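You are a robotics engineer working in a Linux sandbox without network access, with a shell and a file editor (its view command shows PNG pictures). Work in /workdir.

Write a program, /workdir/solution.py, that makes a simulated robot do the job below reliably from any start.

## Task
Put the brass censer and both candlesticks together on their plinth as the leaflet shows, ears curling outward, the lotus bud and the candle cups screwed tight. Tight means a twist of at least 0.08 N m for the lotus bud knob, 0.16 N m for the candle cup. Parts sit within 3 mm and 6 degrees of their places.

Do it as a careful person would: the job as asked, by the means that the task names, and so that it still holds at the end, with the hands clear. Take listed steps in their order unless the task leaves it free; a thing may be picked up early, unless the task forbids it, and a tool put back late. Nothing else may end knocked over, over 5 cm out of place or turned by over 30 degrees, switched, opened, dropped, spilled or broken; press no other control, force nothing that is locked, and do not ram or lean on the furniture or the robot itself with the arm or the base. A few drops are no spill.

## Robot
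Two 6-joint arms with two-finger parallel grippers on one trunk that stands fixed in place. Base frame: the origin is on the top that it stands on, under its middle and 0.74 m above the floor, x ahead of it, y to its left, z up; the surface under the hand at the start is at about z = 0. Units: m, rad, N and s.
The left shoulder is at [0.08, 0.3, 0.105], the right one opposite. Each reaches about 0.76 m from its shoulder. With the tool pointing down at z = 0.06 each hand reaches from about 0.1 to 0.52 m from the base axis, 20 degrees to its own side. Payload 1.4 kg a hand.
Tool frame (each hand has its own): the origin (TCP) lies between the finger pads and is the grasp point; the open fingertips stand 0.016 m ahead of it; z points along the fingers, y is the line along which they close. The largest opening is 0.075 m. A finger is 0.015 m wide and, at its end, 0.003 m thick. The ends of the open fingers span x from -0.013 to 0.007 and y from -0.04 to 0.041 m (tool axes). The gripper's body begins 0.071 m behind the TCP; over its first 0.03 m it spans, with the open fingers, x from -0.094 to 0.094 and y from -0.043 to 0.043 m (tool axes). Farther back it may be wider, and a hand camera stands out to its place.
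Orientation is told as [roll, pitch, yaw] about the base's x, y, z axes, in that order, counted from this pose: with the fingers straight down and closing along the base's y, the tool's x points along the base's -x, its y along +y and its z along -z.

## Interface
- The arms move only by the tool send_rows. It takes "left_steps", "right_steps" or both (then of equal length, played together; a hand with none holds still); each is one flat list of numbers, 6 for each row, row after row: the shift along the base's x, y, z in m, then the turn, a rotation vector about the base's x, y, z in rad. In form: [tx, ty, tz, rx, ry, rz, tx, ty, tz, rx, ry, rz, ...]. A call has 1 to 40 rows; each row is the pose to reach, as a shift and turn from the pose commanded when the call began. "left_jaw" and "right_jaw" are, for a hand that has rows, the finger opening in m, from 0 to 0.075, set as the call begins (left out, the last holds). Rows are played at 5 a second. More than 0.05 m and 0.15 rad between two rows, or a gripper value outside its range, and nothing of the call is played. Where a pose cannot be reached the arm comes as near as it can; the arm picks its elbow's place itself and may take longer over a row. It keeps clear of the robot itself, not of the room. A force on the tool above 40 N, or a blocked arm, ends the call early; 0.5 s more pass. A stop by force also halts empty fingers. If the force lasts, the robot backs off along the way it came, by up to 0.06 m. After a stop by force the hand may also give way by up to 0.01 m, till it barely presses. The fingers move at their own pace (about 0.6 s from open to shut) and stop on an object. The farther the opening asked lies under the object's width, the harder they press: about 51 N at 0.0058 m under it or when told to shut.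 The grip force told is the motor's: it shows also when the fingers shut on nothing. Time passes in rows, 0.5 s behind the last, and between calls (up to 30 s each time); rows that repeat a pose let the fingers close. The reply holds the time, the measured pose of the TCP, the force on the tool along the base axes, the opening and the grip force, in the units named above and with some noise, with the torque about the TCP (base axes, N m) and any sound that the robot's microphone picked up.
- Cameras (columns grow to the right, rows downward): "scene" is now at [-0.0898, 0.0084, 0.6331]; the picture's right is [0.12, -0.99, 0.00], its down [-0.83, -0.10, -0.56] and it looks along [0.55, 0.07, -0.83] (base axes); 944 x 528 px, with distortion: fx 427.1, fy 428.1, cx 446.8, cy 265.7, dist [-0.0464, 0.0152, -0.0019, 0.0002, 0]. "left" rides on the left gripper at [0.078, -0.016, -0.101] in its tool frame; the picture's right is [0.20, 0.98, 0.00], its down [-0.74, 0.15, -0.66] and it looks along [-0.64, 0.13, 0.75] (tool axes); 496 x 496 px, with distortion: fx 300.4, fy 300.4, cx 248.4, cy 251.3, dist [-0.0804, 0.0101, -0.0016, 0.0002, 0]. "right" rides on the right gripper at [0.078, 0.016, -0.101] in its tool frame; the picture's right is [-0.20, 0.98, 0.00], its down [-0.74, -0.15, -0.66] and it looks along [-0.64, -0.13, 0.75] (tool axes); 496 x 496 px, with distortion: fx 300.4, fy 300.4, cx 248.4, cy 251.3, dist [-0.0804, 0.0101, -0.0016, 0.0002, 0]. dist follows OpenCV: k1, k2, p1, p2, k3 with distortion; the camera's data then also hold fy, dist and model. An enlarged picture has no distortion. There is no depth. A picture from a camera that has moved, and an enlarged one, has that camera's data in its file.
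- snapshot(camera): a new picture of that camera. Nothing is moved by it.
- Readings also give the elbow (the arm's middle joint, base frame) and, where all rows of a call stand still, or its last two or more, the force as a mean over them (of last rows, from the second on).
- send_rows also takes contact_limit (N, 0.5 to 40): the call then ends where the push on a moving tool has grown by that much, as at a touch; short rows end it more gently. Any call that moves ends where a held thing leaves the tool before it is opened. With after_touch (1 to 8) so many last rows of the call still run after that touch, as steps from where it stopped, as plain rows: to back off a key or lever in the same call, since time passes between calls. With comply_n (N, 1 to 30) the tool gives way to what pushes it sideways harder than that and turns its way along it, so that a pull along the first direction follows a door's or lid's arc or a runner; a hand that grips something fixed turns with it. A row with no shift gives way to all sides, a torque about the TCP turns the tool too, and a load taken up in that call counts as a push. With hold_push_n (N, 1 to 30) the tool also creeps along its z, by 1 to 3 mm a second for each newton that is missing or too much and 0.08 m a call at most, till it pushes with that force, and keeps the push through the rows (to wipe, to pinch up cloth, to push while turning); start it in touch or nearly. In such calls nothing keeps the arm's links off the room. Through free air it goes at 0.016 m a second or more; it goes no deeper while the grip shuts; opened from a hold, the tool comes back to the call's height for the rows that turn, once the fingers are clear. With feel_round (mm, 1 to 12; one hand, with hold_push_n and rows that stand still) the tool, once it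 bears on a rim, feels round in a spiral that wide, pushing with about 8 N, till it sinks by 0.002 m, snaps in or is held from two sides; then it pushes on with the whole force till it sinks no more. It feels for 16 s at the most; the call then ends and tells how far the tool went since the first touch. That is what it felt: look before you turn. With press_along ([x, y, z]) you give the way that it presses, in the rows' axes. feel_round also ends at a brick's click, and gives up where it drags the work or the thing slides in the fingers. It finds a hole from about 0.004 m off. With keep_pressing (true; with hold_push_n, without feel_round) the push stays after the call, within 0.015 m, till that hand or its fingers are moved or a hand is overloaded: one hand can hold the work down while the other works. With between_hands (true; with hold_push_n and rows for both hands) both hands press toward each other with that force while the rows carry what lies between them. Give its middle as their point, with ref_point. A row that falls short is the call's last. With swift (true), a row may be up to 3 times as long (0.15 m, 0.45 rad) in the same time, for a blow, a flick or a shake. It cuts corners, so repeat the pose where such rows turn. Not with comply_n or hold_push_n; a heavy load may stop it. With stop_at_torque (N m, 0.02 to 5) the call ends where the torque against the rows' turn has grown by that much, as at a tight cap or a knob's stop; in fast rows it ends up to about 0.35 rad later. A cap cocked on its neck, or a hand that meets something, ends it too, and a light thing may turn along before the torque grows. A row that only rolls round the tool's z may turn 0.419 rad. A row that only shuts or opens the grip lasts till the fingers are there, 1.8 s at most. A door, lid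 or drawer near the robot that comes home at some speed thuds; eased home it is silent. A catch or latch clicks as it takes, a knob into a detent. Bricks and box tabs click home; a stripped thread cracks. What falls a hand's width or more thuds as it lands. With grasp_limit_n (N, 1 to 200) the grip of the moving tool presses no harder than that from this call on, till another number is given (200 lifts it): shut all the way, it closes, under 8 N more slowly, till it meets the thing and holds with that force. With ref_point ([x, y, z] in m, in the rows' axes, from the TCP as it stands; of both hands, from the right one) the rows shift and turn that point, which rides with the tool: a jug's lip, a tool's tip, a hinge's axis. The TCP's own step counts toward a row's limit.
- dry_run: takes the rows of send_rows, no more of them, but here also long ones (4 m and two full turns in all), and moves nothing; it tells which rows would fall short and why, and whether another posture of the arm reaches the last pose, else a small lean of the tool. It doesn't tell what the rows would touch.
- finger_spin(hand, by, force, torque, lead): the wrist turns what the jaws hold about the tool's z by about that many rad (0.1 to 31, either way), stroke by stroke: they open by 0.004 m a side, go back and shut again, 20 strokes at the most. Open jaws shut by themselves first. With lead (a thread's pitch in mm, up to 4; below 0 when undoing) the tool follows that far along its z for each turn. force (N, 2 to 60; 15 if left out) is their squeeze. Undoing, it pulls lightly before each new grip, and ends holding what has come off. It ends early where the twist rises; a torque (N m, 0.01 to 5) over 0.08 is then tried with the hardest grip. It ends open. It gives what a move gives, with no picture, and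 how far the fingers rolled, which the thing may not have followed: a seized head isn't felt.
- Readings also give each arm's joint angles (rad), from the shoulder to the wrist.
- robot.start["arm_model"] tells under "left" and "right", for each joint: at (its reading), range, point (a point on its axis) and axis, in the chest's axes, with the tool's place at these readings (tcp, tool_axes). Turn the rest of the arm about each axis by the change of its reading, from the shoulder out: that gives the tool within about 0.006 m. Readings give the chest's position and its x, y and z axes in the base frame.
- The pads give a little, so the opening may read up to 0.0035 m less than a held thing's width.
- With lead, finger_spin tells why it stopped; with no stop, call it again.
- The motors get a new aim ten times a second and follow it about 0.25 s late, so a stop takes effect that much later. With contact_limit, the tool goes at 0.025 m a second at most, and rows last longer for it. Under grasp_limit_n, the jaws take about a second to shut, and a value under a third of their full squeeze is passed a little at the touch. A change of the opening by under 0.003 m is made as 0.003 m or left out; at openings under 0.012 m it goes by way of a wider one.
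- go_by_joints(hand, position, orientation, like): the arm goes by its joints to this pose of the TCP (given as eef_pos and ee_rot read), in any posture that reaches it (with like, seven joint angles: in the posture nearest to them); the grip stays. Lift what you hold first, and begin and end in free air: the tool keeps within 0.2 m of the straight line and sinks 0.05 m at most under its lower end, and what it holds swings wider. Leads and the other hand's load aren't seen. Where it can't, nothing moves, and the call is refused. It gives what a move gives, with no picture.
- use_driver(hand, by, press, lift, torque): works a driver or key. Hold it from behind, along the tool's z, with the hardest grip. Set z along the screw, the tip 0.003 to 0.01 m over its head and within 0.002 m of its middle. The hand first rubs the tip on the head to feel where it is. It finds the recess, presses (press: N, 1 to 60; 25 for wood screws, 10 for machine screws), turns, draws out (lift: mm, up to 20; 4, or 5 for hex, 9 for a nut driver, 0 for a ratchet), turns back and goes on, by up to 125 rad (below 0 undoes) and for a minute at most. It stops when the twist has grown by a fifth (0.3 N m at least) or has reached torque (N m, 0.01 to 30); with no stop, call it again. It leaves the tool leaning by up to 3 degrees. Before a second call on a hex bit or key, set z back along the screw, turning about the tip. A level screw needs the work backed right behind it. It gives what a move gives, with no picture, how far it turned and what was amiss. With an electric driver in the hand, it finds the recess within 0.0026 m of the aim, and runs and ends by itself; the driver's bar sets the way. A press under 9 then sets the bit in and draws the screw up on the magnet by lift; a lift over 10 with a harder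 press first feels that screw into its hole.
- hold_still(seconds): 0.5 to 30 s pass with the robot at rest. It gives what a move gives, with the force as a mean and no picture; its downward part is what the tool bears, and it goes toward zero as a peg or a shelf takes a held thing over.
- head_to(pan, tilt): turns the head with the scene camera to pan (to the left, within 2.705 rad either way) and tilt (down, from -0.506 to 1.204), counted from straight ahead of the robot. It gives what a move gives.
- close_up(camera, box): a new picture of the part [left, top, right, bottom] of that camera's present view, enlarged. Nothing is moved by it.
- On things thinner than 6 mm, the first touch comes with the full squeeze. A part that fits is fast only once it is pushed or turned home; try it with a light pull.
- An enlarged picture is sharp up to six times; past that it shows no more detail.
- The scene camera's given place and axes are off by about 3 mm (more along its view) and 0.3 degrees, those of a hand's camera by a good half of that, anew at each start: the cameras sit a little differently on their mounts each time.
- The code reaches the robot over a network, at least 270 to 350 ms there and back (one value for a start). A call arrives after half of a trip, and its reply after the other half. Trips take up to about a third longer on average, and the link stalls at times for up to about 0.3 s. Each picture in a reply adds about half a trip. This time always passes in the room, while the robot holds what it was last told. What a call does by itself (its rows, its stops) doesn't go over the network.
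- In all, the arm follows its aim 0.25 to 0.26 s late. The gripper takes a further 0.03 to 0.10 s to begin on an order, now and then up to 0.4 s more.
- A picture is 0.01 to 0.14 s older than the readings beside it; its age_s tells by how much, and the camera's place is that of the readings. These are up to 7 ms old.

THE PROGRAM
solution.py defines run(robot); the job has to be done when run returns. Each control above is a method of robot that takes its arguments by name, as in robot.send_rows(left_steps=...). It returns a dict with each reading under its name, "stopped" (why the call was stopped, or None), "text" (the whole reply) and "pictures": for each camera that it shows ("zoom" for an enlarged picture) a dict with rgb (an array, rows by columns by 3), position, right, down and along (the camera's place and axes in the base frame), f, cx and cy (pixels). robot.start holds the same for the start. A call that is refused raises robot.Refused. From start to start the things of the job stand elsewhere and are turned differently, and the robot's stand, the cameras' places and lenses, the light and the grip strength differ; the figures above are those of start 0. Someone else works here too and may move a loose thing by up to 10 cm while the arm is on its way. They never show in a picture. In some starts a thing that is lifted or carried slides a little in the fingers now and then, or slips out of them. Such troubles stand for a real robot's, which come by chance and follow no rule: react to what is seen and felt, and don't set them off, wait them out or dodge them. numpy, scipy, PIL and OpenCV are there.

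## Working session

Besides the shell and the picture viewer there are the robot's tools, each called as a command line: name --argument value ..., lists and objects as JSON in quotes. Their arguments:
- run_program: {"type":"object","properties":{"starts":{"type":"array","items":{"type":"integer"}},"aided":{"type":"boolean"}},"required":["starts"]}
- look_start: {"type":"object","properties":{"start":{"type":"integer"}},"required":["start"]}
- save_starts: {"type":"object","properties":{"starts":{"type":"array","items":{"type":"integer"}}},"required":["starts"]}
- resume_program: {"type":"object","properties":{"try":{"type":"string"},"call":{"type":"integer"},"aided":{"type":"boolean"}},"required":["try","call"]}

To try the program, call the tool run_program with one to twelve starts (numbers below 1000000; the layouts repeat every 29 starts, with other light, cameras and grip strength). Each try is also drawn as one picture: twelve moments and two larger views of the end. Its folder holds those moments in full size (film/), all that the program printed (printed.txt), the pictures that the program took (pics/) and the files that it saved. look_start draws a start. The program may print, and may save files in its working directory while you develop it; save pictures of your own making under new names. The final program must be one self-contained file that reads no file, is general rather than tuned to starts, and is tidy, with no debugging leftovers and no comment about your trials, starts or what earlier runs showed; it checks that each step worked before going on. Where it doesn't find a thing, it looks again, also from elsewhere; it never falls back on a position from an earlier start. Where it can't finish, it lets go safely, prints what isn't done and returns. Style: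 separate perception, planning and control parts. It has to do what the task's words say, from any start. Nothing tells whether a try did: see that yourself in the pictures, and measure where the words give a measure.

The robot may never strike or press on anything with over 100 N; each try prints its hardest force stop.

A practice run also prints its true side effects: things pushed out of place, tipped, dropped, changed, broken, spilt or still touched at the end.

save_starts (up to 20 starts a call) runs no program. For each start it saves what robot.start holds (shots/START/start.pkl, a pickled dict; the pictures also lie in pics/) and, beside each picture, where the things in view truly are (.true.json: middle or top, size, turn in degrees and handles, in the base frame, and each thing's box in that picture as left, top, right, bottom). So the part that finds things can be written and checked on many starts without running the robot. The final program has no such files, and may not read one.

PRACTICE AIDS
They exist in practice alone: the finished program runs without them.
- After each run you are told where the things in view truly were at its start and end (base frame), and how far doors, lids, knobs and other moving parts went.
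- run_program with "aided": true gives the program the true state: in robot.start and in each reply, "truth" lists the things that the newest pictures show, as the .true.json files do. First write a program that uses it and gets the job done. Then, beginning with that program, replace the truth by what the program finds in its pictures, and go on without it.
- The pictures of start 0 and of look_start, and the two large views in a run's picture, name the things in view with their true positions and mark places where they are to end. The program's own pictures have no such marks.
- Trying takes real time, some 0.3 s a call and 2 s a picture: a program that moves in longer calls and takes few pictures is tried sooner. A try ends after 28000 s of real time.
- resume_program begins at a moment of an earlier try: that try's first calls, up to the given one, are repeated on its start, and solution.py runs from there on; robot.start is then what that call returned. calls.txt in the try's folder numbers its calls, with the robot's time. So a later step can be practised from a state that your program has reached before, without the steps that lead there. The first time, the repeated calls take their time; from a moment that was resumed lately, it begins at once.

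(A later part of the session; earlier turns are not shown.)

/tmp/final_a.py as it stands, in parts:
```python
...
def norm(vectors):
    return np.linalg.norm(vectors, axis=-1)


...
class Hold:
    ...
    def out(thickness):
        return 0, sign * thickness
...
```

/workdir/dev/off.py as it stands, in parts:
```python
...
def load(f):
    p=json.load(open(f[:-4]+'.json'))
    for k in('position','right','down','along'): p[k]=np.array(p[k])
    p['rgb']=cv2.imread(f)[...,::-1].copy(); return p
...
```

run_program --starts '[132,133,134,135,137,139,140,142,143,147]' --aided false

```text
start 132: the program ran to its end; ended at 2126 s after 1183 calls; force stops 0; side effects: none; picture: runs/034_start132/film.png
truly, at the start (base frame, m): altar plinth middle [0.288, 0.046, 0.013], turned 79.0 degrees; censer stand middle [0.181, 0.323, 0.028], turned 130.0 degrees; censer bowl middle [0.152, 0.536, 0.038], turned 163.0 degrees; censer ear middle [0.106, -0.058, 0.048], turned -90.0 degrees; censer ear middle [0.151, -0.058, 0.048], turned -90.0 degrees; censer lid middle [0.281, -0.443, 0.022], turned 41.0 degrees; candlestick foot middle [0.434, 0.239, 0.074], turned -76.0 degrees; fluted stem middle [0.242, 0.408, 0.025], turned -4.0 degrees; drip pan middle [0.346, 0.372, 0.008], turned 142.0 degrees; candlestick foot middle [0.462, 0.009, 0.074], turned -82.0 degrees; fluted stem middle [0.094, -0.152, 0.025], turned -152.0 degrees; drip pan middle [0.456, -0.211, 0.008], turned 54.0 degrees; plain neck middle [0.498, -0.411, 0.019], turned -4.0 degrees; lotus bud knob middle [0.242, -0.198, 0.013], turned -141.0 degrees; candle cup middle [0.456, 0.355, 0.017], turned -121.0 degrees; candle cup middle [0.122, -0.407, 0.017], turned -161.0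 degrees
truly, at the end (base frame, m): altar plinth middle [0.288, 0.046, 0.013], turned 79.0 degrees; censer stand middle [0.288, 0.046, 0.048], turned 78.0 degrees; censer bowl middle [0.289, 0.046, 0.103], turned 79.0 degrees; censer ear middle [0.276, -0.019, 0.139], turned -101.0 degrees; censer ear middle [0.301, 0.112, 0.139], turned 79.0 degrees; censer lid middle [0.289, 0.047, 0.155], turned 58.0 degrees; candlestick foot middle [0.313, 0.176, 0.094], turned -174.0 degrees; fluted stem middle [0.263, -0.085, 0.081], turned 144.0 degrees; drip pan middle [0.312, 0.176, 0.114], turned -1.0 degrees; plain neck middle [0.312, 0.176, 0.141], turned -148.0 degrees; candlestick foot middle [0.262, -0.085, 0.094], turned -69.0 degrees; fluted stem middle [0.312, 0.176, 0.081], turned -175.0 degrees; drip pan middle [0.262, -0.085, 0.114], turned -53.0 degrees; plain neck middle [0.262, -0.085, 0.141], turned -82.0 degrees; lotus bud knob middle [0.289, 0.047, 0.188], turned 150.0 degrees; candle cup middle [0.313, 0.176, 0.177], turned 128.0 degrees
The censer and both candlesticks are assembled on the plinth.

start 133: the program ran to its end; ended at 2233 s after 1169 calls; force stops 0; side effects: none; picture: runs/034_start133/film.png
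truly, at the start (base frame, m): altar plinth middle [0.322, -0.057, 0.013], turned -82.0 degrees; censer stand middle [0.399, -0.319, 0.028], turned -126.0 degrees; censer bowl middle [0.189, 0.235, 0.038], turned -69.0 degrees; censer ear middle [0.267, -0.302, 0.048], turned -94.0 degrees; censer ear middle [0.312, -0.305, 0.048], turned -94.0 degrees; censer lid middle [0.166, -0.428, 0.022], turned -40.0 degrees; candlestick foot middle [0.187, -0.058, 0.074], turned -162.0 degrees; fluted stem middle [0.435, 0.326, 0.025], turned -74.0 degrees; drip pan middle [0.377, 0.201, 0.008], turned 78.0 degrees; plain neck middle [0.461, 0.193, 0.019], turned -119.0 degrees; candlestick foot middle [0.089, -0.125, 0.074], turned -11.0 degrees; fluted stem middle [0.378, -0.444, 0.025], turned 2.0 degrees; drip pan middle [0.488, -0.456, 0.008], turned -166.0 degrees; plain neck middle [0.133, -0.504, 0.019], turned 96.0 degrees; lotus bud knob middle [0.445, -0.107, 0.013], turned -96.0 degrees; candle cup middle [0.153, 0.449, 0.017], turned 116.0 degrees
truly, at the end (base frame, m): altar plinth middle [0.322, -0.056, 0.013], turned -82.0 degrees; censer stand middle [0.321, -0.057, 0.048], turned -83.0 degrees; censer bowl middle [0.322, -0.056, 0.103], turned -82.0 degrees; censer ear middle [0.312, 0.009, 0.139], turned 98.0 degrees; censer ear middle [0.332, -0.122, 0.139], turned -82.0 degrees; censer lid middle [0.321, -0.057, 0.155], turned 66.0 degrees; candlestick foot middle [0.304, 0.074, 0.094], turned 155.0 degrees; fluted stem middle [0.305, 0.074, 0.081], turned 151.0 degrees; drip pan middle [0.305, 0.074, 0.114], turned -41.0 degrees; plain neck middle [0.305, 0.074, 0.141], turned 123.0 degrees; candlestick foot middle [0.34, -0.188, 0.094], turned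 58.0 degrees; fluted stem middle [0.339, -0.187, 0.081], turned -21.0 degrees; drip pan middle [0.339, -0.187, 0.114], turned 156.0 degrees; plain neck middle [0.339, -0.187, 0.141], turned 146.0 degrees; lotus bud knob middle [0.321, -0.057, 0.188], turned -31.0 degrees; candle cup middle [0.304, 0.074, 0.177], turned -103.0 degrees
The censer and both candlesticks are assembled on the plinth.

start 134: the program ran to its end; ended at 2004 s after 1113 calls; force stops 0; side effects: none; picture: runs/034_start134/film.png
truly, at the start (base frame, m): altar plinth middle [0.297, 0.165, 0.013], turned -91.0 degrees; censer stand middle [0.405, 0.145, 0.028], turned -97.0 degrees; censer bowl middle [0.285, 0.512, 0.038], turned -70.0 degrees; censer ear middle [0.246, -0.133, 0.048], turned -90.0 degrees; censer ear middle [0.291, -0.132, 0.048], turned -90.0 degrees; censer lid middle [0.569, -0.183, 0.022], turned -95.0 degrees; candlestick foot middle [0.433, 0.279, 0.074], turned 29.0 degrees; fluted stem middle [0.125, 0.495, 0.025], turned 109.0 degrees; drip pan middle [0.456, 0.399, 0.008], turned 151.0 degrees; plain neck middle [0.5, 0.595, 0.019], turned 119.0 degrees; candlestick foot middle [0.091, 0.076, 0.074], turned 115.0 degrees; fluted stem middle [0.444, -0.079, 0.025], turned 47.0 degrees; drip pan middle [0.371, -0.169, 0.008], turned -106.0 degrees; plain neck middle [0.529, -0.087, 0.019], turned 139.0 degrees; lotus bud knob middle [0.401, 0.04, 0.013], turned 87.0 degrees; candle cup middle [0.534, 0.531, 0.017], turned 112.0 degrees
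truly, at the end (base frame, m): altar plinth middle [0.297, 0.165, 0.013], turned -91.0 degrees; censer stand middle [0.296, 0.166, 0.048], turned -91.0 degrees; censer bowl middle [0.296, 0.166, 0.103], turned -92.0 degrees; censer ear middle [0.298, 0.233, 0.139], turned 88.0 degrees; censer ear middle [0.293, 0.1, 0.139], turned -92.0 degrees; censer lid middle [0.296, 0.167, 0.155], turned -117.0 degrees; candlestick foot middle [0.297, 0.297, 0.094], turned -138.0 degrees; fluted stem middle [0.294, 0.034, 0.081], turned -152.0 degrees; drip pan middle [0.298, 0.297, 0.114], turned -30.0 degrees; plain neck middle [0.298, 0.297, 0.141], turned -78.0 degrees; candlestick foot middle [0.294, 0.034, 0.094], turned 141.0 degrees; fluted stem middle [0.297, 0.297, 0.081], turned -59.0 degrees; drip pan middle [0.295, 0.034, 0.114], turned 98.0 degrees; plain neck middle [0.295, 0.034, 0.141], turned -17.0 degrees; lotus bud knob middle [0.296, 0.167, 0.188], turned 87.0 degrees; candle cup middle [0.297, 0.297, 0.177], turned -56.0 degrees
The censer and both candlesticks are assembled on the plinth.

start 135: the program ran to its end; ended at 1942 s after 1077 calls; force stops 0; side effects: none; picture: runs/034_start135/film.png
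truly, at the start (base frame, m): altar plinth middle [0.287, -0.131, 0.013], turned -90.0 degrees; censer stand middle [0.103, -0.168, 0.028], turned -37.0 degrees; censer bowl middle [0.217, 0.195, 0.038], turned -156.0 degrees; censer ear middle [0.26, -0.397, 0.048], turned -79.0 degrees; censer ear middle [0.304, -0.389, 0.048], turned -79.0 degrees; censer lid middle [0.342, -0.505, 0.022], turned 92.0 degrees; candlestick foot middle [0.556, 0.125, 0.074], turned 20.0 degrees; fluted stem middle [0.215, 0.317, 0.025], turned -97.0 degrees; drip pan middle [0.435, -0.035, 0.008], turned -74.0 degrees; plain neck middle [0.596, 0.24, 0.019], turned 18.0 degrees; candlestick foot middle [0.388, -0.221, 0.074], turned 88.0 degrees; drip pan middle [0.4, -0.405, 0.008], turned -98.0 degrees; plain neck middle [0.314, -0.59, 0.019], turned 62.0 degrees; lotus bud knob middle [0.153, -0.566, 0.012], turned -158.0 degrees; candle cup middle [0.346, 0.182, 0.017], turned -91.0 degrees; candle cup middle [0.482, -0.435, 0.017], turned 13.0 degrees
truly, at the end (base frame, m): altar plinth middle [0.287, -0.131, 0.013], turned -90.0 degrees; censer stand middle [0.286, -0.131, 0.048], turned -91.0 degrees; censer bowl middle [0.285, -0.132, 0.103], turned 90.0 degrees; censer ear middle [0.285, -0.065, 0.139], turned 90.0 degrees; censer ear middle [0.285, -0.198, 0.139], turned -90.0 degrees; censer lid middle [0.284, -0.132, 0.155], turned -24.0 degrees; candlestick foot middle [0.288, 0.002, 0.094], turned -109.0 degrees; fluted stem middle [0.285, -0.263, 0.081], turned 134.0 degrees; drip pan middle [0.288, 0.001, 0.114], turned -156.0 degrees; plain neck middle [0.288, 0.001, 0.141], turned -142.0 degrees; candlestick foot middle [0.285, -0.263, 0.094], turned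 -14.0 degrees; fluted stem middle [0.288, 0.002, 0.081], turned -33.0 degrees; drip pan middle [0.285, -0.262, 0.114], turned -143.0 degrees; plain neck middle [0.285, -0.262, 0.141], turned 17.0 degrees; lotus bud knob middle [0.284, -0.132, 0.188], turned 108.0 degrees; candle cup middle [0.288, 0.002, 0.177], turned 174.0 degrees
The censer and both candlesticks are assembled on the plinth.

start 137: the program ran to its end; ended at 2278 s after 1261 calls; force stops 0; side effects: none; picture: runs/034_start137/film.png
truly, at the start (base frame, m): altar plinth middle [0.28, 0.05, 0.013], turned -89.0 degrees; censer stand middle [0.409, 0.126, 0.028], turned -154.0 degrees; censer bowl middle [0.296, 0.543, 0.038], turned 128.0 degrees; censer ear middle [0.28, -0.197, 0.048], turned -84.0 degrees; censer ear middle [0.325, -0.193, 0.048], turned -84.0 degrees; censer lid middle [0.134, -0.065, 0.022], turned 145.0 degrees; candlestick foot middle [0.129, 0.101, 0.074], turned -65.0 degrees; fluted stem middle [0.3, 0.428, 0.025], turned -77.0 degrees; drip pan middle [0.429, 0.28, 0.008], turned 97.0 degrees; plain neck middle [0.53, 0.36, 0.019], turned 21.0 degrees; candlestick foot middle [0.461, -0.078, 0.074], turned -173.0 degrees; fluted stem middle [0.384, -0.151, 0.025], turned -105.0 degrees; drip pan middle [0.321, -0.431, 0.008], turned -180.0 degrees; plain neck middle [0.541, -0.152, 0.019], turned -29.0 degrees; lotus bud knob middle [0.165, -0.186, 0.013], turned 178.0 degrees; candle cup middle [0.309, 0.336, 0.017], turned -164.0 degrees
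truly, at the end (base frame, m): altar plinth middle [0.28, 0.049, 0.013], turned -89.0 degrees; censer stand middle [0.279, 0.048, 0.048], turned -89.0 degrees; censer bowl middle [0.279, 0.048, 0.103], turned 91.0 degrees; censer ear middle [0.281, -0.018, 0.139], turned -89.0 degrees; censer ear middle [0.278, 0.115, 0.139], turned 91.0 degrees; censer lid middle [0.28, 0.049, 0.155], turned 105.0 degrees; candlestick foot middle [0.279, 0.182, 0.094], turned -151.0 degrees; fluted stem middle [0.279, 0.182, 0.081], turned 104.0 degrees; drip pan middle [0.279, 0.182, 0.114], turned -50.0 degrees; plain neck middle [0.279, 0.182, 0.141], turned -112.0 degrees; candlestick foot middle [0.281, -0.084, 0.094], turned 58.0 degrees; fluted stem middle [0.281, -0.083, 0.081], turned 139.0 degrees; drip pan middle [0.282, -0.083, 0.114], turned 108.0 degrees; plain neck middle [0.282, -0.083, 0.141], turned -161.0 degrees; lotus bud knob middle [0.28, 0.049, 0.188], turned 111.0 degrees; candle cup middle [0.279, 0.182, 0.177], turned 22.0 degrees
The censer and both candlesticks are assembled on the plinth.

start 139: the program ran to its end; ended at 2158 s after 1165 calls; force stops 0; side effects: none; picture: runs/034_start139/film.png
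truly, at the start (base frame, m): altar plinth middle [0.29, -0.018, 0.013], turned -87.0 degrees; censer stand middle [0.43, -0.019, 0.028], turned -96.0 degrees; censer bowl middle [0.287, 0.244, 0.038], turned 15.0 degrees; censer ear middle [0.109, -0.158, 0.048], turned -115.0 degrees; censer ear middle [0.149, -0.177, 0.048], turned -115.0 degrees; censer lid middle [0.282, -0.529, 0.022], turned 5.0 degrees; candlestick foot middle [0.457, 0.153, 0.074], turned -157.0 degrees; fluted stem middle [0.367, 0.392, 0.025], turned -80.0 degrees; drip pan middle [0.526, 0.279, 0.008], turned -2.0 degrees; plain neck middle [0.445, 0.46, 0.019], turned 64.0 degrees; candlestick foot middle [0.155, -0.001, 0.074], turned -85.0 degrees; fluted stem middle [0.322, -0.431, 0.025], turned -151.0 degrees; drip pan middle [0.306, -0.285, 0.008], turned 86.0 degrees; lotus bud knob middle [0.408, -0.198, 0.013], turned 82.0 degrees; candle cup middle [0.499, 0.413, 0.017], turned -71.0 degrees; candle cup middle [0.191, -0.31, 0.017], turned -140.0 degrees
truly, at the end (base frame, m): altar plinth middle [0.29, -0.018, 0.013], turned -87.0 degrees; censer stand middle [0.289, -0.019, 0.048], turned -88.0 degrees; censer bowl middle [0.29, -0.019, 0.103], turned -88.0 degrees; censer ear middle [0.292, -0.086, 0.139], turned -88.0 degrees; censer ear middle [0.287, 0.047, 0.139], turned 92.0 degrees; censer lid middle [0.29, -0.018, 0.155], turned 59.0 degrees; candlestick foot middle [0.284, 0.115, 0.094], turned 77.0 degrees; fluted stem middle [0.284, 0.115, 0.081], turned 104.0 degrees; drip pan middle [0.284, 0.115, 0.114], turned -145.0 degrees; plain neck middle [0.284, 0.115, 0.141], turned -123.0 degrees; candlestick foot middle [0.296, -0.149, 0.094], turned 127.0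 degrees; fluted stem middle [0.296, -0.149, 0.081], turned 178.0 degrees; drip pan middle [0.296, -0.149, 0.114], turned 26.0 degrees; plain neck middle [0.296, -0.149, 0.141], turned 156.0 degrees; lotus bud knob middle [0.29, -0.018, 0.188], turned -106.0 degrees; candle cup middle [0.284, 0.115, 0.177], turned 146.0 degrees
The censer and both candlesticks are assembled on the plinth.

start 140: the program ran to its end; ended at 2419 s after 1296 calls; force stops 0; side effects: none; picture: runs/034_start140/film.png
truly, at the start (base frame, m): altar plinth middle [0.305, 0.283, 0.013], turned -86.0 degrees; censer stand middle [0.427, 0.194, 0.028], turned -95.0 degrees; censer bowl middle [0.305, 0.568, 0.038], turned -79.0 degrees; censer ear middle [0.289, 0.036, 0.048], turned -99.0 degrees; censer ear middle [0.334, 0.029, 0.048], turned -99.0 degrees; censer lid middle [0.298, -0.047, 0.022], turned 34.0 degrees; candlestick foot middle [0.561, 0.513, 0.074], turned -179.0 degrees; fluted stem middle [0.17, 0.55, 0.025], turned -97.0 degrees; drip pan middle [0.439, 0.492, 0.008], turned -1.0 degrees; plain neck middle [0.033, 0.562, 0.019], turned 153.0 degrees; candlestick foot middle [0.184, 0.326, 0.074], turned -15.0 degrees; fluted stem middle [0.394, -0.139, 0.025], turned -178.0 degrees; drip pan middle [0.187, -0.184, 0.008], turned 173.0 degrees; plain neck middle [0.474, -0.098, 0.019], turned -59.0 degrees; lotus bud knob middle [0.447, -0.037, 0.012], turned -19.0 degrees; candle cup middle [0.189, 0.776, 0.017], turned -114.0 degrees
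truly, at the end (base frame, m): altar plinth middle [0.305, 0.283, 0.013], turned -86.0 degrees; censer stand middle [0.305, 0.283, 0.048], turned -87.0 degrees; censer bowl middle [0.305, 0.283, 0.103], turned -86.0 degrees; censer ear middle [0.301, 0.349, 0.139], turned 94.0 degrees; censer ear middle [0.31, 0.217, 0.139], turned -86.0 degrees; censer lid middle [0.305, 0.283, 0.155], turned 162.0 degrees; candlestick foot middle [0.295, 0.415, 0.094], turned 111.0 degrees; fluted stem middle [0.295, 0.415, 0.081], turned 83.0 degrees; drip pan middle [0.314, 0.151, 0.114], turned -119.0 degrees; plain neck middle [0.295, 0.415, 0.141], turned -11.0 degrees; candlestick foot middle [0.314, 0.15, 0.094], turned -134.0 degrees; fluted stem middle [0.314, 0.15, 0.081], turned 108.0 degrees; drip pan middle [0.295, 0.415, 0.114], turned 160.0 degrees; plain neck middle [0.314, 0.151, 0.141], turned -103.0 degrees; lotus bud knob middle [0.305, 0.283, 0.188], turned -22.0 degrees; candle cup middle [0.295, 0.415, 0.177], turned 93.0 degrees
The censer and both candlesticks are assembled on the plinth.

start 142: the program ran to its end; ended at 2163 s after 1273 calls; force stops 0; side effects: none; picture: runs/034_start142/film.png
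truly, at the start (base frame, m): altar plinth middle [0.287, 0.274, 0.013], turned -89.0 degrees; censer stand middle [0.411, 0.247, 0.028], turned 176.0 degrees; censer bowl middle [0.594, 0.639, 0.038], turned 130.0 degrees; censer ear middle [0.234, 0.035, 0.048], turned -104.0 degrees; censer ear middle [0.278, 0.024, 0.048], turned -104.0 degrees; censer lid middle [0.026, 0.134, 0.022], turned -173.0 degrees; candlestick foot middle [0.154, 0.563, 0.074], turned -69.0 degrees; fluted stem middle [0.449, 0.573, 0.025], turned -77.0 degrees; drip pan middle [0.418, 0.386, 0.008], turned -133.0 degrees; plain neck middle [0.206, 0.749, 0.019], turned 50.0 degrees; candlestick foot middle [0.415, 0.145, 0.074], turned -177.0 degrees; fluted stem middle [0.313, -0.134, 0.025], turned -98.0 degrees; drip pan middle [0.362, 0.008, 0.008], turned -85.0 degrees; plain neck middle [0.32, -0.186, 0.019], turned 8.0 degrees; lotus bud knob middle [0.486, 0.157, 0.012], turned 23.0 degrees; candle cup middle [0.256, -0.058, 0.017], turned 50.0 degrees
truly, at the end (base frame, m): altar plinth middle [0.287, 0.274, 0.013], turned -89.0 degrees; censer stand middle [0.287, 0.275, 0.048], turned -90.0 degrees; censer bowl middle [0.287, 0.275, 0.103], turned 91.0 degrees; censer ear middle [0.285, 0.341, 0.139], turned 91.0 degrees; censer ear middle [0.288, 0.208, 0.139], turned -89.0 degrees; censer lid middle [0.287, 0.274, 0.155], turned 26.0 degrees; candlestick foot middle [0.284, 0.406, 0.094], turned 176.0 degrees; fluted stem middle [0.284, 0.407, 0.081], turned -131.0 degrees; drip pan middle [0.284, 0.406, 0.114], turned 85.0 degrees; plain neck middle [0.284, 0.407, 0.141], turned -109.0 degrees; candlestick foot middle [0.29, 0.143, 0.094], turned -144.0 degrees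; fluted stem middle [0.29, 0.144, 0.081], turned 145.0 degrees; drip pan middle [0.29, 0.144, 0.114], turned 128.0 degrees; plain neck middle [0.29, 0.144, 0.141], turned -77.0 degrees; lotus bud knob middle [0.287, 0.274, 0.188], turned 93.0 degrees; candle cup middle [0.284, 0.406, 0.177], turned 156.0 degrees
The censer and both candlesticks are assembled on the plinth.

start 143: the program ran to its end; ended at 2182 s after 1208 calls; force stops 0; side effects: none; picture: runs/034_start143/film.png
truly, at the start (base frame, m): altar plinth middle [0.28, 0.14, 0.013], turned -90.0 degrees; censer stand middle [0.389, 0.374, 0.028], turned -174.0 degrees; censer bowl middle [0.154, 0.428, 0.038], turned 108.0 degrees; censer ear middle [0.133, -0.12, 0.048], turned -55.0 degrees; censer ear middle [0.17, -0.095, 0.048], turned -55.0 degrees; censer lid middle [0.301, -0.098, 0.022], turned -49.0 degrees; candlestick foot middle [0.405, 0.266, 0.074], turned 123.0 degrees; fluted stem middle [0.551, 0.568, 0.025], turned 7.0 degrees; drip pan middle [0.47, 0.483, 0.008], turned -176.0 degrees; plain neck middle [0.28, 0.627, 0.019], turned -53.0 degrees; candlestick foot middle [0.389, 0.091, 0.074], turned -1.0 degrees; fluted stem middle [0.468, -0.182, 0.025], turned 44.0 degrees; drip pan middle [0.431, -0.329, 0.008], turned -41.0 degrees; plain neck middle [0.457, 0.018, 0.019], turned -76.0 degrees; lotus bud knob middle [0.174, 0.126, 0.013], turned -132.0 degrees; candle cup middle [0.307, 0.481, 0.017], turned 9.0 degrees
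truly, at the end (base frame, m): altar plinth middle [0.28, 0.14, 0.013], turned -90.0 degrees; censer stand middle [0.279, 0.141, 0.048], turned 90.0 degrees; censer bowl middle [0.279, 0.142, 0.103], turned -90.0 degrees; censer ear middle [0.279, 0.075, 0.139], turned -90.0 degrees; censer ear middle [0.279, 0.208, 0.139], turned 90.0 degrees; censer lid middle [0.279, 0.142, 0.155], turned -116.0 degrees; candlestick foot middle [0.278, 0.272, 0.094], turned 14.0 degrees; fluted stem middle [0.278, 0.272, 0.081], turned -167.0 degrees; drip pan middle [0.278, 0.273, 0.114], turned 15.0 degrees; plain neck middle [0.278, 0.273, 0.141], turned 137.0 degrees; candlestick foot middle [0.28, 0.009, 0.094], turned 78.0 degrees; fluted stem middle [0.28, 0.01, 0.081], turned -11.0 degrees; drip pan middle [0.281, 0.009, 0.114], turned -96.0 degrees; plain neck middle [0.281, 0.009, 0.141], turned -162.0 degrees; lotus bud knob middle [0.279, 0.142, 0.188], turned -176.0 degrees; candle cup middle [0.28, 0.009, 0.177], turned -153.0 degrees
The censer and both candlesticks are assembled on the plinth.

start 147: the program ran to its end; ended at 2448 s after 1294 calls; force stops 0; side effects: none; picture: runs/034_start147/film.png
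truly, at the start (base frame, m): altar plinth middle [0.321, 0.36, 0.013], turned 7.0 degrees; censer stand middle [0.318, 0.138, 0.028], turned 127.0 degrees; censer bowl middle [0.294, 0.562, 0.038], turned -7.0 degrees; censer ear middle [0.166, 0.056, 0.048], turned -92.0 degrees; censer ear middle [0.211, 0.054, 0.048], turned -92.0 degrees; censer lid middle [0.197, -0.166, 0.022], turned 82.0 degrees; fluted stem middle [0.139, 0.638, 0.025], turned 72.0 degrees; drip pan middle [0.511, 0.563, 0.008], turned -171.0 degrees; plain neck middle [0.125, 0.468, 0.019], turned -67.0 degrees; candlestick foot middle [0.462, 0.129, 0.074], turned -99.0 degrees; fluted stem middle [0.159, 0.134, 0.025], turned -6.0 degrees; drip pan middle [0.593, -0.068, 0.008], turned -56.0 degrees; plain neck middle [0.339, -0.08, 0.019], turned 103.0 degrees; lotus bud knob middle [0.426, 0.058, 0.013], turned -92.0 degrees; candle cup middle [0.203, 0.778, 0.017], turned 53.0 degrees; candle cup middle [0.423, -0.108, 0.017], turned 116.0 degrees
truly, at the end (base frame, m): altar plinth middle [0.321, 0.36, 0.013], turned 7.0 degrees; censer stand middle [0.32, 0.361, 0.048], turned -174.0 degrees; censer bowl middle [0.32, 0.36, 0.103], turned 7.0 degrees; censer ear middle [0.386, 0.369, 0.139], turned 7.0 degrees; censer ear middle [0.254, 0.352, 0.139], turned -173.0 degrees; censer lid middle [0.32, 0.361, 0.155], turned -61.0 degrees; candlestick foot middle [0.451, 0.376, 0.094], turned -30.0 degrees; fluted stem middle [0.451, 0.376, 0.081], turned -116.0 degrees; drip pan middle [0.191, 0.346, 0.114], turned 165.0 degrees; plain neck middle [0.19, 0.345, 0.141], turned -91.0 degrees; candlestick foot middle [0.19, 0.345, 0.094], turned -109.0 degrees; fluted stem middle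 [0.19, 0.346, 0.081], turned -29.0 degrees; drip pan middle [0.451, 0.375, 0.114], turned -62.0 degrees; plain neck middle [0.451, 0.375, 0.141], turned 82.0 degrees; lotus bud knob middle [0.32, 0.361, 0.188], turned -8.0 degrees; candle cup middle [0.451, 0.376, 0.177], turned -99.0 degrees
The censer and both candlesticks are assembled on the plinth.
```

```bash
cd /workdir; md5sum solution.py /tmp/final_a.py; ls runs/034_start132 runs/034_start132/film; ls runs/034_start132/pics | wc -l; ls runs/034_start132/pics | tail -6; head -3 runs/034_start132/calls.txt | cut -c1-250; tail -22 runs/034_start132/calls.txt | cut -c1-220
```

```text
74bc601ea0780de53141022b87a40706  solution.py
74bc601ea0780de53141022b87a40706  /tmp/final_a.py
runs/034_start132:
calls.txt
film
film.png
pics
printed.txt
solution.py

runs/034_start132/film:
00_0s.png
01_134s.png
02_345s.png
03_529s.png
04_922s.png
05_1075s.png
06_1213s.png
07_1396s.png
08_1683s.png
09_1795s.png
10_1965s.png
11_2126s.png
980
981_zoom.json
981_zoom.png
982_zoom.json
982_zoom.png
983_zoom.json
983_zoom.png
1 2.1 s send_rows
2 3.2 s go_by_joints
3 7.0 s send_rows
1162 2077.7 s send_rows
1163 2079.4 s send_rows
1164 2080.4 s go_by_joints
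1165 2082.2 s send_rows
1166 2084.3 s send_rows
1167 2086.8 s send_rows
1168 2087.8 s go_by_joints
1169 2089.9 s send_rows
1170 2091.9 s send_rows
1171 2101.4 s send_rows
1172 2102.7 s send_rows
1173 2105.6 s send_rows
1174 2106.8 s send_rows
1175 2108.5 s send_rows
1176 2110.3 s send_rows
1177 2110.7 s close_up
1178 2111.3 s close_up
1179 2111.8 s close_up
1180 2117.9 s send_rows
1181 2122.8 s send_rows
1182 2125.0 s head_to
1183 2125.4 s snapshot
```

```bash
cd /workdir && for s in 132 133 134 135 137 139 140 142 143 147; do echo "$s: $(awk '$4=="go_by_joints"{printf "%s(%d) ",$1,$2}' runs/034_start$s/calls.txt)  | dry_runs $(grep -c dry_run runs/034_start$s/calls.txt)"; done; echo; for s in 116 117 119 120; do echo "$s: $(awk '$4=="go_by_joints"{printf "%s(%d) ",$1,$2}' runs/033_start$s/calls.txt) | dry_runs $(grep -c dry_run runs/033_start$s/calls.txt)"; done; cat runs/034_start132/pics/983_zoom.json | head -c 600
cat > /tmp/meas.py <<'E'
import numpy as np
# plinth x,y,yaw ; stand ; bowl ; ear ; ear ; lid ; bud ; feet ; necks ; cup (mm, deg) from the run's reply
R={132:((288,46,79),(288,46,78),(289,46,79),(276,-19,-101),(301,112,79),(289,47),(289,47),(313,176),(262,-85),(312,176),(262,-85),(313,176)),
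133:((322,-56,-82),(321,-57,-83),(322,-56,-82),(312,9,98),(332,-122,-82),(321,-57),(321,-57),(304,74),(340,-188),(305,74),(339,-187),(304,74)),
134:((297,165,-91),(296,166,-91),(296,166,-92),(298,233,88),(293,100,-92),(296,167),(296,167),(297,297),(294,34),(298,297),(295,34),(297,297)),
135:((287,-131,-90),(286,-131,-91),(285,-132,90),(285,-65,90),(285,-198,-90),(284,-132),(284,-132),(288,2),(285,-263),(288,1),(285,-262),(288,2)),
137:((280,49,-89),(279,48,-89),(279,48,91),(281,-18,-89),(278,115,91),(280,49),(280,49),(279,182),(281,-84),(279,182),(282,-83),(279,182)),
139:((290,-18,-87),(289,-19,-88),(290,-19,-88),(292,-86,-88),(287,47,92),(290,-18),(290,-18),(284,115),(296,-149),(284,115),(296,-149),(284,115)),
140:((305,283,-86),(305,283,-87),(305,283,-86),(301,349,94),(310,217,-86),(305,283),(305,283),(295,415),(314,150),(295,415),(314,151),(295,415)),
142:((287,274,-89),(287,275,-90),(287,275,91),(285,341,91),(288,208,-89),(287,274),(287,274),(284,406),(290,143),(284,407),(290,144),(284,406)),
143:((280,140,-90),(279,141,90),(279,142,-90),(279,75,-90),(279,208,90),(279,142),(279,142),(278,272),(280,9),(278,273),(281,9),(280,9)),
147:((321,360,7),(320,361,-174),(320,360,7),(386,369,7),(254,352,-173),(320,361),(320,361),(451,376),(190,345),(451,375),(190,345),(451,376))}
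N='stand bowl ear ear lid bud foot foot neck neck cup'.split(); rad=[0,0,66.3,66.3,0,0]+[131.7]*5
for s,r in R.items():
    p=np.array(r[0][:2]); a=np.radians(r[0][2]); u=np.array([np.cos(a),np.sin(a)]); out=[]
    for n,q,d in zip(N,r[1:],rad):
        out.append((min(np.linalg.norm(np.array(q[:2])-p-g*d*u) for g in(-1,1)),n))
    ang=max(abs((q[2]-r[0][2]+90)%180-90) for q in r[1:5])
    outward=all((np.array(q[:2])-p)@[np.cos(np.radians(q[2])),np.sin(np.radians(q[2]))]>60 for q in r[3:5])
    print(s,'worst mm',round(max(out)[0],1),max(out)[1],'worst deg',ang,'ears outward',outward)
E
python3 /tmp/meas.py
```

```text
132: 2(3) 5(10) 484(879) 488(885) 982(1726) 986(1733) 990(1741) 1164(2080) 1168(2087)   | dry_runs 17
133: 2(3) 5(10) 492(924) 496(931) 978(1768) 990(1810) 1002(1852) 1006(1858) 1146(2180) 1150(2188) 1154(2195)   | dry_runs 16
134: 2(3) 5(10) 466(832) 470(838) 474(846) 951(1644) 955(1650) 1094(1960) 1098(1966)   | dry_runs 16
135: 2(3) 5(10) 437(773) 441(780) 911(1570) 915(1577) 1059(1898) 1063(1906)   | dry_runs 16
137: 2(3) 5(10) 467(849) 471(856) 1101(1918) 1105(1925) 1242(2235) 1246(2242)   | dry_runs 17
139: 2(3) 5(10) 456(846) 460(854) 464(860) 468(869) 836(1448) 1006(1801) 1010(1807) 1147(2117) 1151(2124)   | dry_runs 17
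140: 2(3) 5(10) 469(877) 477(900) 481(907) 948(1662) 972(1701) 1121(2014) 1125(2022) 1129(2029) 1273(2365) 1277(2373) 1281(2379)   | dry_runs 18
142: 2(3) 5(10) 490(869) 494(876) 1109(1799) 1113(1807) 1251(2117) 1255(2125) 1259(2131)   | dry_runs 16
143: 2(2) 3(3) 6(10) 225(362) 528(942) 532(948) 536(957) 1042(1800) 1046(1807) 1190(2140) 1194(2146)   | dry_runs 18
147: 2(3) 5(10) 456(863) 464(882) 468(888) 1096(2023) 1100(2030) 1276(2409) 1280(2415)   | dry_runs 16

116: 2(3) 5(10) 487(926) 491(934) 495(940) 499(946) 978(1749) 982(1756) 986(1763) 1139(2083) 1143(2089)  | dry_runs 16
117: 2(3) 5(10) 490(892) 498(915) 502(921) 1021(1792) 1037(1851) 1041(1857) 1070(1912) 1088(1947) 1272(2335) 1280(2359) 1284(2365)  | dry_runs 19
119: 2(3) 5(10) 470(866) 474(873) 963(1711) 967(1717) 1098(2006) 1102(2014) 1106(2020)  | dry_runs 17
120: 2(3) 5(10) 396(558) 580(984) 584(991) 588(997) 1087(1847) 1091(1854) 1227(2162) 1231(2169)  | dry_runs 18
{"position": [0.4126, -0.1395, 0.239], "right": [-0.9066, -0.1179, -0.4051], "down": [-0.3443, -0.3484, 0.8718], "along": [-0.2439, 0.9299, 0.2752], "f": 1484.6, "cx": -187.2, "cy": 920.9, "age_s": 0.021}132 worst mm 1.9 neck worst deg 1 ears outward True
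133 worst mm 1.6 foot worst deg 1 ears outward True
134 worst mm 3.1 ear worst deg 1 ears outward True
135 worst mm 3.2 lid worst deg 1 ears outward True
137 worst mm 1.9 neck worst deg 0 ears outward True
139 worst mm 2.3 ear worst deg 1 ears outward True
140 worst mm 1.6 foot worst deg 1 ears outward True
142 worst mm 1.8 neck worst deg 1 ears outward True
143 worst mm 2.4 neck worst deg 0 ears outward True
147 worst mm 1.4 stand worst deg 1 ears outward True
```

```bash
cd /workdir && cat > /tmp/ends.py <<'E'
import cv2,glob,json,numpy as np
P={132:(288,46),133:(322,-56),134:(297,165),135:(287,-131),137:(280,49),139:(290,-18),140:(305,283),142:(287,274),143:(280,140),147:(321,360)}
T=[]
for s,p in P.items():
    f=sorted(glob.glob(f'runs/034_start{s}/film/11_*.png'))[0]; im=cv2.imread(f)
    b,g,r=[im[...,i].astype(float) for i in range(3)]
    m=((np.minimum(g,1.1*r)-b)/(g+b+16)>0.45)&(r>70)
    sc=cv2.blur(m.astype(np.float32),(150,100)); y,x=np.unravel_index(sc.argmax(),sc.shape)
    x0=int(np.clip(x-135,0,im.shape[1]-270)); y0=int(np.clip(y-105,0,im.shape[0]-210))
    t=cv2.resize(im[y0:y0+210,x0:x0+270],(486,378),interpolation=cv2.INTER_CUBIC); cv2.putText(t,str(s),(5,25),0,0.8,(255,255,255),2); T.append(t)
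T+=[np.zeros_like(T[0])]*2
cv2.imwrite('/tmp/ends_034.png',np.vstack([np.hstack(T[i:i+4]) for i in(0,4,8)]))
E
python3 /tmp/ends.py
```

```text
(no output)
```

View /tmp/ends_034.png

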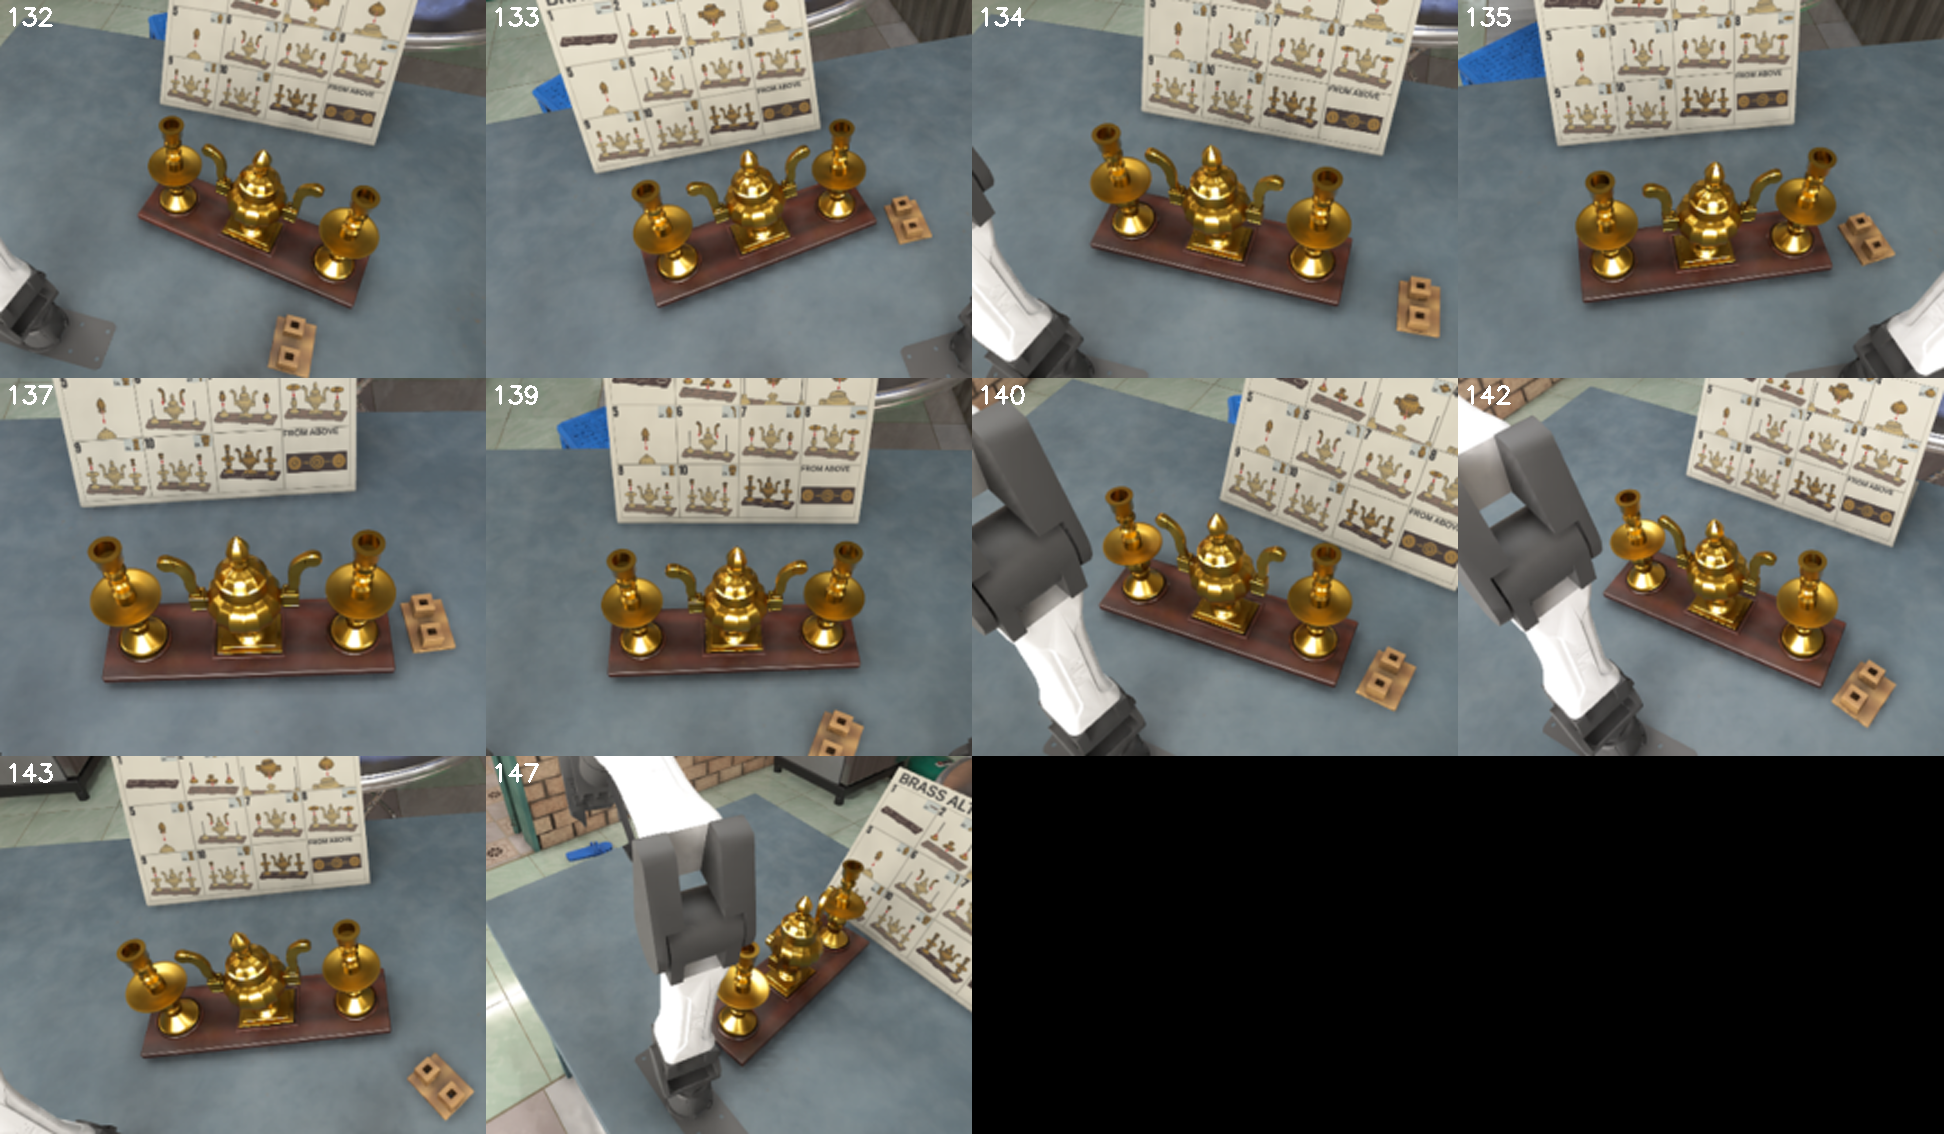

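```bash
cd /workdir && cat > /tmp/o1.py <<'E'
import pickle,sys,glob,re,numpy as np
def recs(d):
    f=open(d+'/rec.pkl','rb')
    while True:
        try: yield pickle.load(f)
        except EOFError: return
for run in sys.argv[1:]:
  for d in sorted(glob.glob(f'runs/{run}_start*')):
    L=open(d+'/log.txt').read().split('\n')
    n=lambda l:int(l[1:].split()[0])
    mv=lambda name:[n(l) for l in L if 'MOVE' in l and name in l]
    ck=dict(stand=mv('candlestick foot')[0],bowl=mv('censer lid')[-1],lid=mv('lotus')[0],bud=mv('censer ear')[0],ear1=mv('censer ear')[-1],ear2=mv('fluted')[0],end=1e9)
    S={}; T={}
    it=iter(ck.items()); k,lim=next(it)
    for r in recs(d):
        while r['n']>lim: S[k]=dict(T); k,lim=next(it)
        for t in r['reply'].get('truth') or []:
            T[t['name']]=t
    S['end']=T
    out=[]
    for k,T in S.items():
        p=T['altar plinth']; a=np.radians(p['yaw']); R=np.array([[np.cos(a),np.sin(a)],[-np.sin(a),np.cos(a)]])
        o=[]
        for nm in('censer stand','censer bowl','censer lid'):
            if nm in T:
                e=(np.array(T[nm]['centre'][:2])-p['centre'][:2])*1000
                if np.linalg.norm(e)<8: o.append(f'{e[0]:.0f},{e[1]:.0f}'.replace('-0','0'))
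        out.append(k+' '+' '.join(o))
    print(d[-3:],int(p['yaw']),' | '.join(out))
E
python3 /tmp/o1.py 033 032
```

```text
116 -12 stand -1,1 | bowl -1,1 -1,2 | lid 0,1 -1,2 -1,2 | bud 0,1 0,2 1,1 | ear1 0,1 0,2 1,1 | ear2 0,1 0,2 1,1 | end 0,2 0,2 1,2
117 -76 stand -1,-1 | bowl -1,-1 -2,-2 | lid -1,-1 -2,-2 -1,-1 | bud 0,0 0,1 -1,1 | ear1 0,0 -1,0 -1,0 | ear2 0,0 -1,0 -1,0 | end 0,1 -1,1 -1,1
119 -89 stand -1,0 | bowl -1,0 -2,1 | lid -1,0 -2,1 -3,0 | bud -1,0 -1,0 -1,0 | ear1 -1,0 -2,0 -1,0 | ear2 -1,0 -2,0 -1,0 | end -1,0 -2,0 -1,0
120 -88 stand -1,1 | bowl -1,1 -1,2 | lid -1,1 -1,2 -2,2 | bud 0,1 0,2 0,3 | ear1 0,1 0,2 0,2 | ear2 0,1 0,2 0,2 | end 0,1 0,1 0,2
121 -86 stand -2,0 | bowl -2,0 -2,0 | lid -2,0 -2,0 -2,0 | bud -1,1 -1,1 -1,0 | ear1 -1,1 -1,1 -1,0 | ear2 -1,1 -1,1 -1,0 | end -1,1 -1,1 -1,1
123 -90 stand -1,0 | bowl -1,0 -2,-1 | lid -1,0 -2,-1 -2,-1 | bud -1,0 -1,-1 -2,0 | ear1 -1,0 -1,-1 -2,0 | ear2 -1,0 -1,0 -2,0 | end -1,0 -2,0 -2,0
124 -91 stand -2,-1 | bowl -2,-1 -2,0 | lid -2,-1 -2,0 -2,-1 | bud -1,-1 -1,-1 -1,-1 | ear1 -1,-1 -1,-1 -1,-1 | ear2 -1,-1 -1,-1 -1,-1 | end -1,-1 -1,-1 -1,-1
125 -90 stand 0,0 | bowl 0,0 -1,0 | lid 0,0 -1,0 -1,0 | bud 0,0 -1,0 -1,0 | ear1 0,0 -1,0 -1,0 | ear2 0,0 -1,0 -1,0 | end 0,0 -1,0 -1,0
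128 -94 stand 0,0 | bowl 0,0 -1,1 | lid 0,0 0,1 -1,0 | bud 0,0 0,0 0,-1 | ear1 0,0 0,-1 0,-1 | ear2 0,0 0,-1 1,-1 | end 0,0 0,-1 0,-1
131 -88 stand -1,1 | bowl -1,1 -2,1 | lid -1,1 -2,1 -2,2 | bud -1,1 -1,1 -1,2 | ear1 -1,1 0,1 -1,1 | ear2 -1,1 0,1 -1,1 | end -1,1 0,1 -1,2
100 76 stand -1,0 | bowl -1,0 -2,1 | lid -1,0 -2,1 -2,0 | bud -1,0 -1,0 0,0 | ear1 -1,0 -1,0 0,0 | ear2 -1,0 -1,0 0,0 | end -1,0 -1,0 0,0
101 7 stand -1,1 | bowl 0,1 -1,1 | lid 0,1 -1,1 -1,0 | bud 0,0 -1,1 0,1 | ear1 0,1 -1,2 -1,2 | ear2 0,1 -1,2 0,2 | end 0,0 0,1 0,1
107 -92 stand -1,0 | bowl -2,0 -2,0 | lid -2,0 -2,0 -3,0 | bud -1,1 -1,1 0,1 | ear1 -1,1 -1,1 0,1 | ear2 -1,1 -1,1 0,1 | end -1,1 -1,1 0,1
112 -93 stand -1,-1 | bowl -1,-1 -1,-1 | lid -1,-1 -1,-1 -1,-1 | bud -1,-1 -1,-1 0,-1 | ear1 -1,-1 -1,-1 0,-1 | ear2 -1,-1 -1,-1 0,-1 | end -1,0 -1,0 0,-1
t80 -88 stand -1,0 | bowl -1,0 -2,1 | lid -1,0 -2,1 -1,1 | bud -1,0 -1,0 0,-1 | ear1 -1,0 -1,0 0,-1 | ear2 -1,-1 -1,-1 0,-1 | end -1,-1 -1,-1 0,-1
t86 -90 stand -1,1 | bowl -1,1 -1,2 | lid -1,1 -1,2 -2,1 | bud -1,1 -1,0 0,-1 | ear1 -1,1 -1,0 0,0 | ear2 -1,1 -1,0 -1,0 | end -1,1 -1,0 -1,0
t89 7 stand -1,-1 | bowl -1,-1 -1,0 | lid -1,0 -1,0 -2,-1 | bud 0,-1 0,-1 0,0 | ear1 0,-1 0,-1 0,0 | ear2 0,-1 0,-1 0,0 | end 0,0 0,0 0,1
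t93 -89 stand 1,0 | bowl 1,0 0,1 | lid 1,0 0,1 -1,1 | bud 0,0 0,0 -1,0 | ear1 0,0 0,0 -1,1 | ear2 0,0 0,0 -1,0 | end 0,0 0,0 -1,0
t97 -87 stand -1,1 | bowl -1,1 -1,1 | lid 0,1 -1,1 -1,1 | bud 0,1 1,1 1,2 | ear1 0,1 1,1 1,2 | ear2 1,0 1,0 0,1 | end 1,0 1,0 0,1
t98 -95 stand 0,-1 | bowl 0,-1 -1,-1 | lid 0,-1 -1,-1 -1,-1 | bud -1,-1 -1,0 -1,0 | ear1 -1,-1 -1,0 -1,0 | ear2 -1,-1 -1,0 -1,0 | end -1,-1 -1,0 -1,0
```

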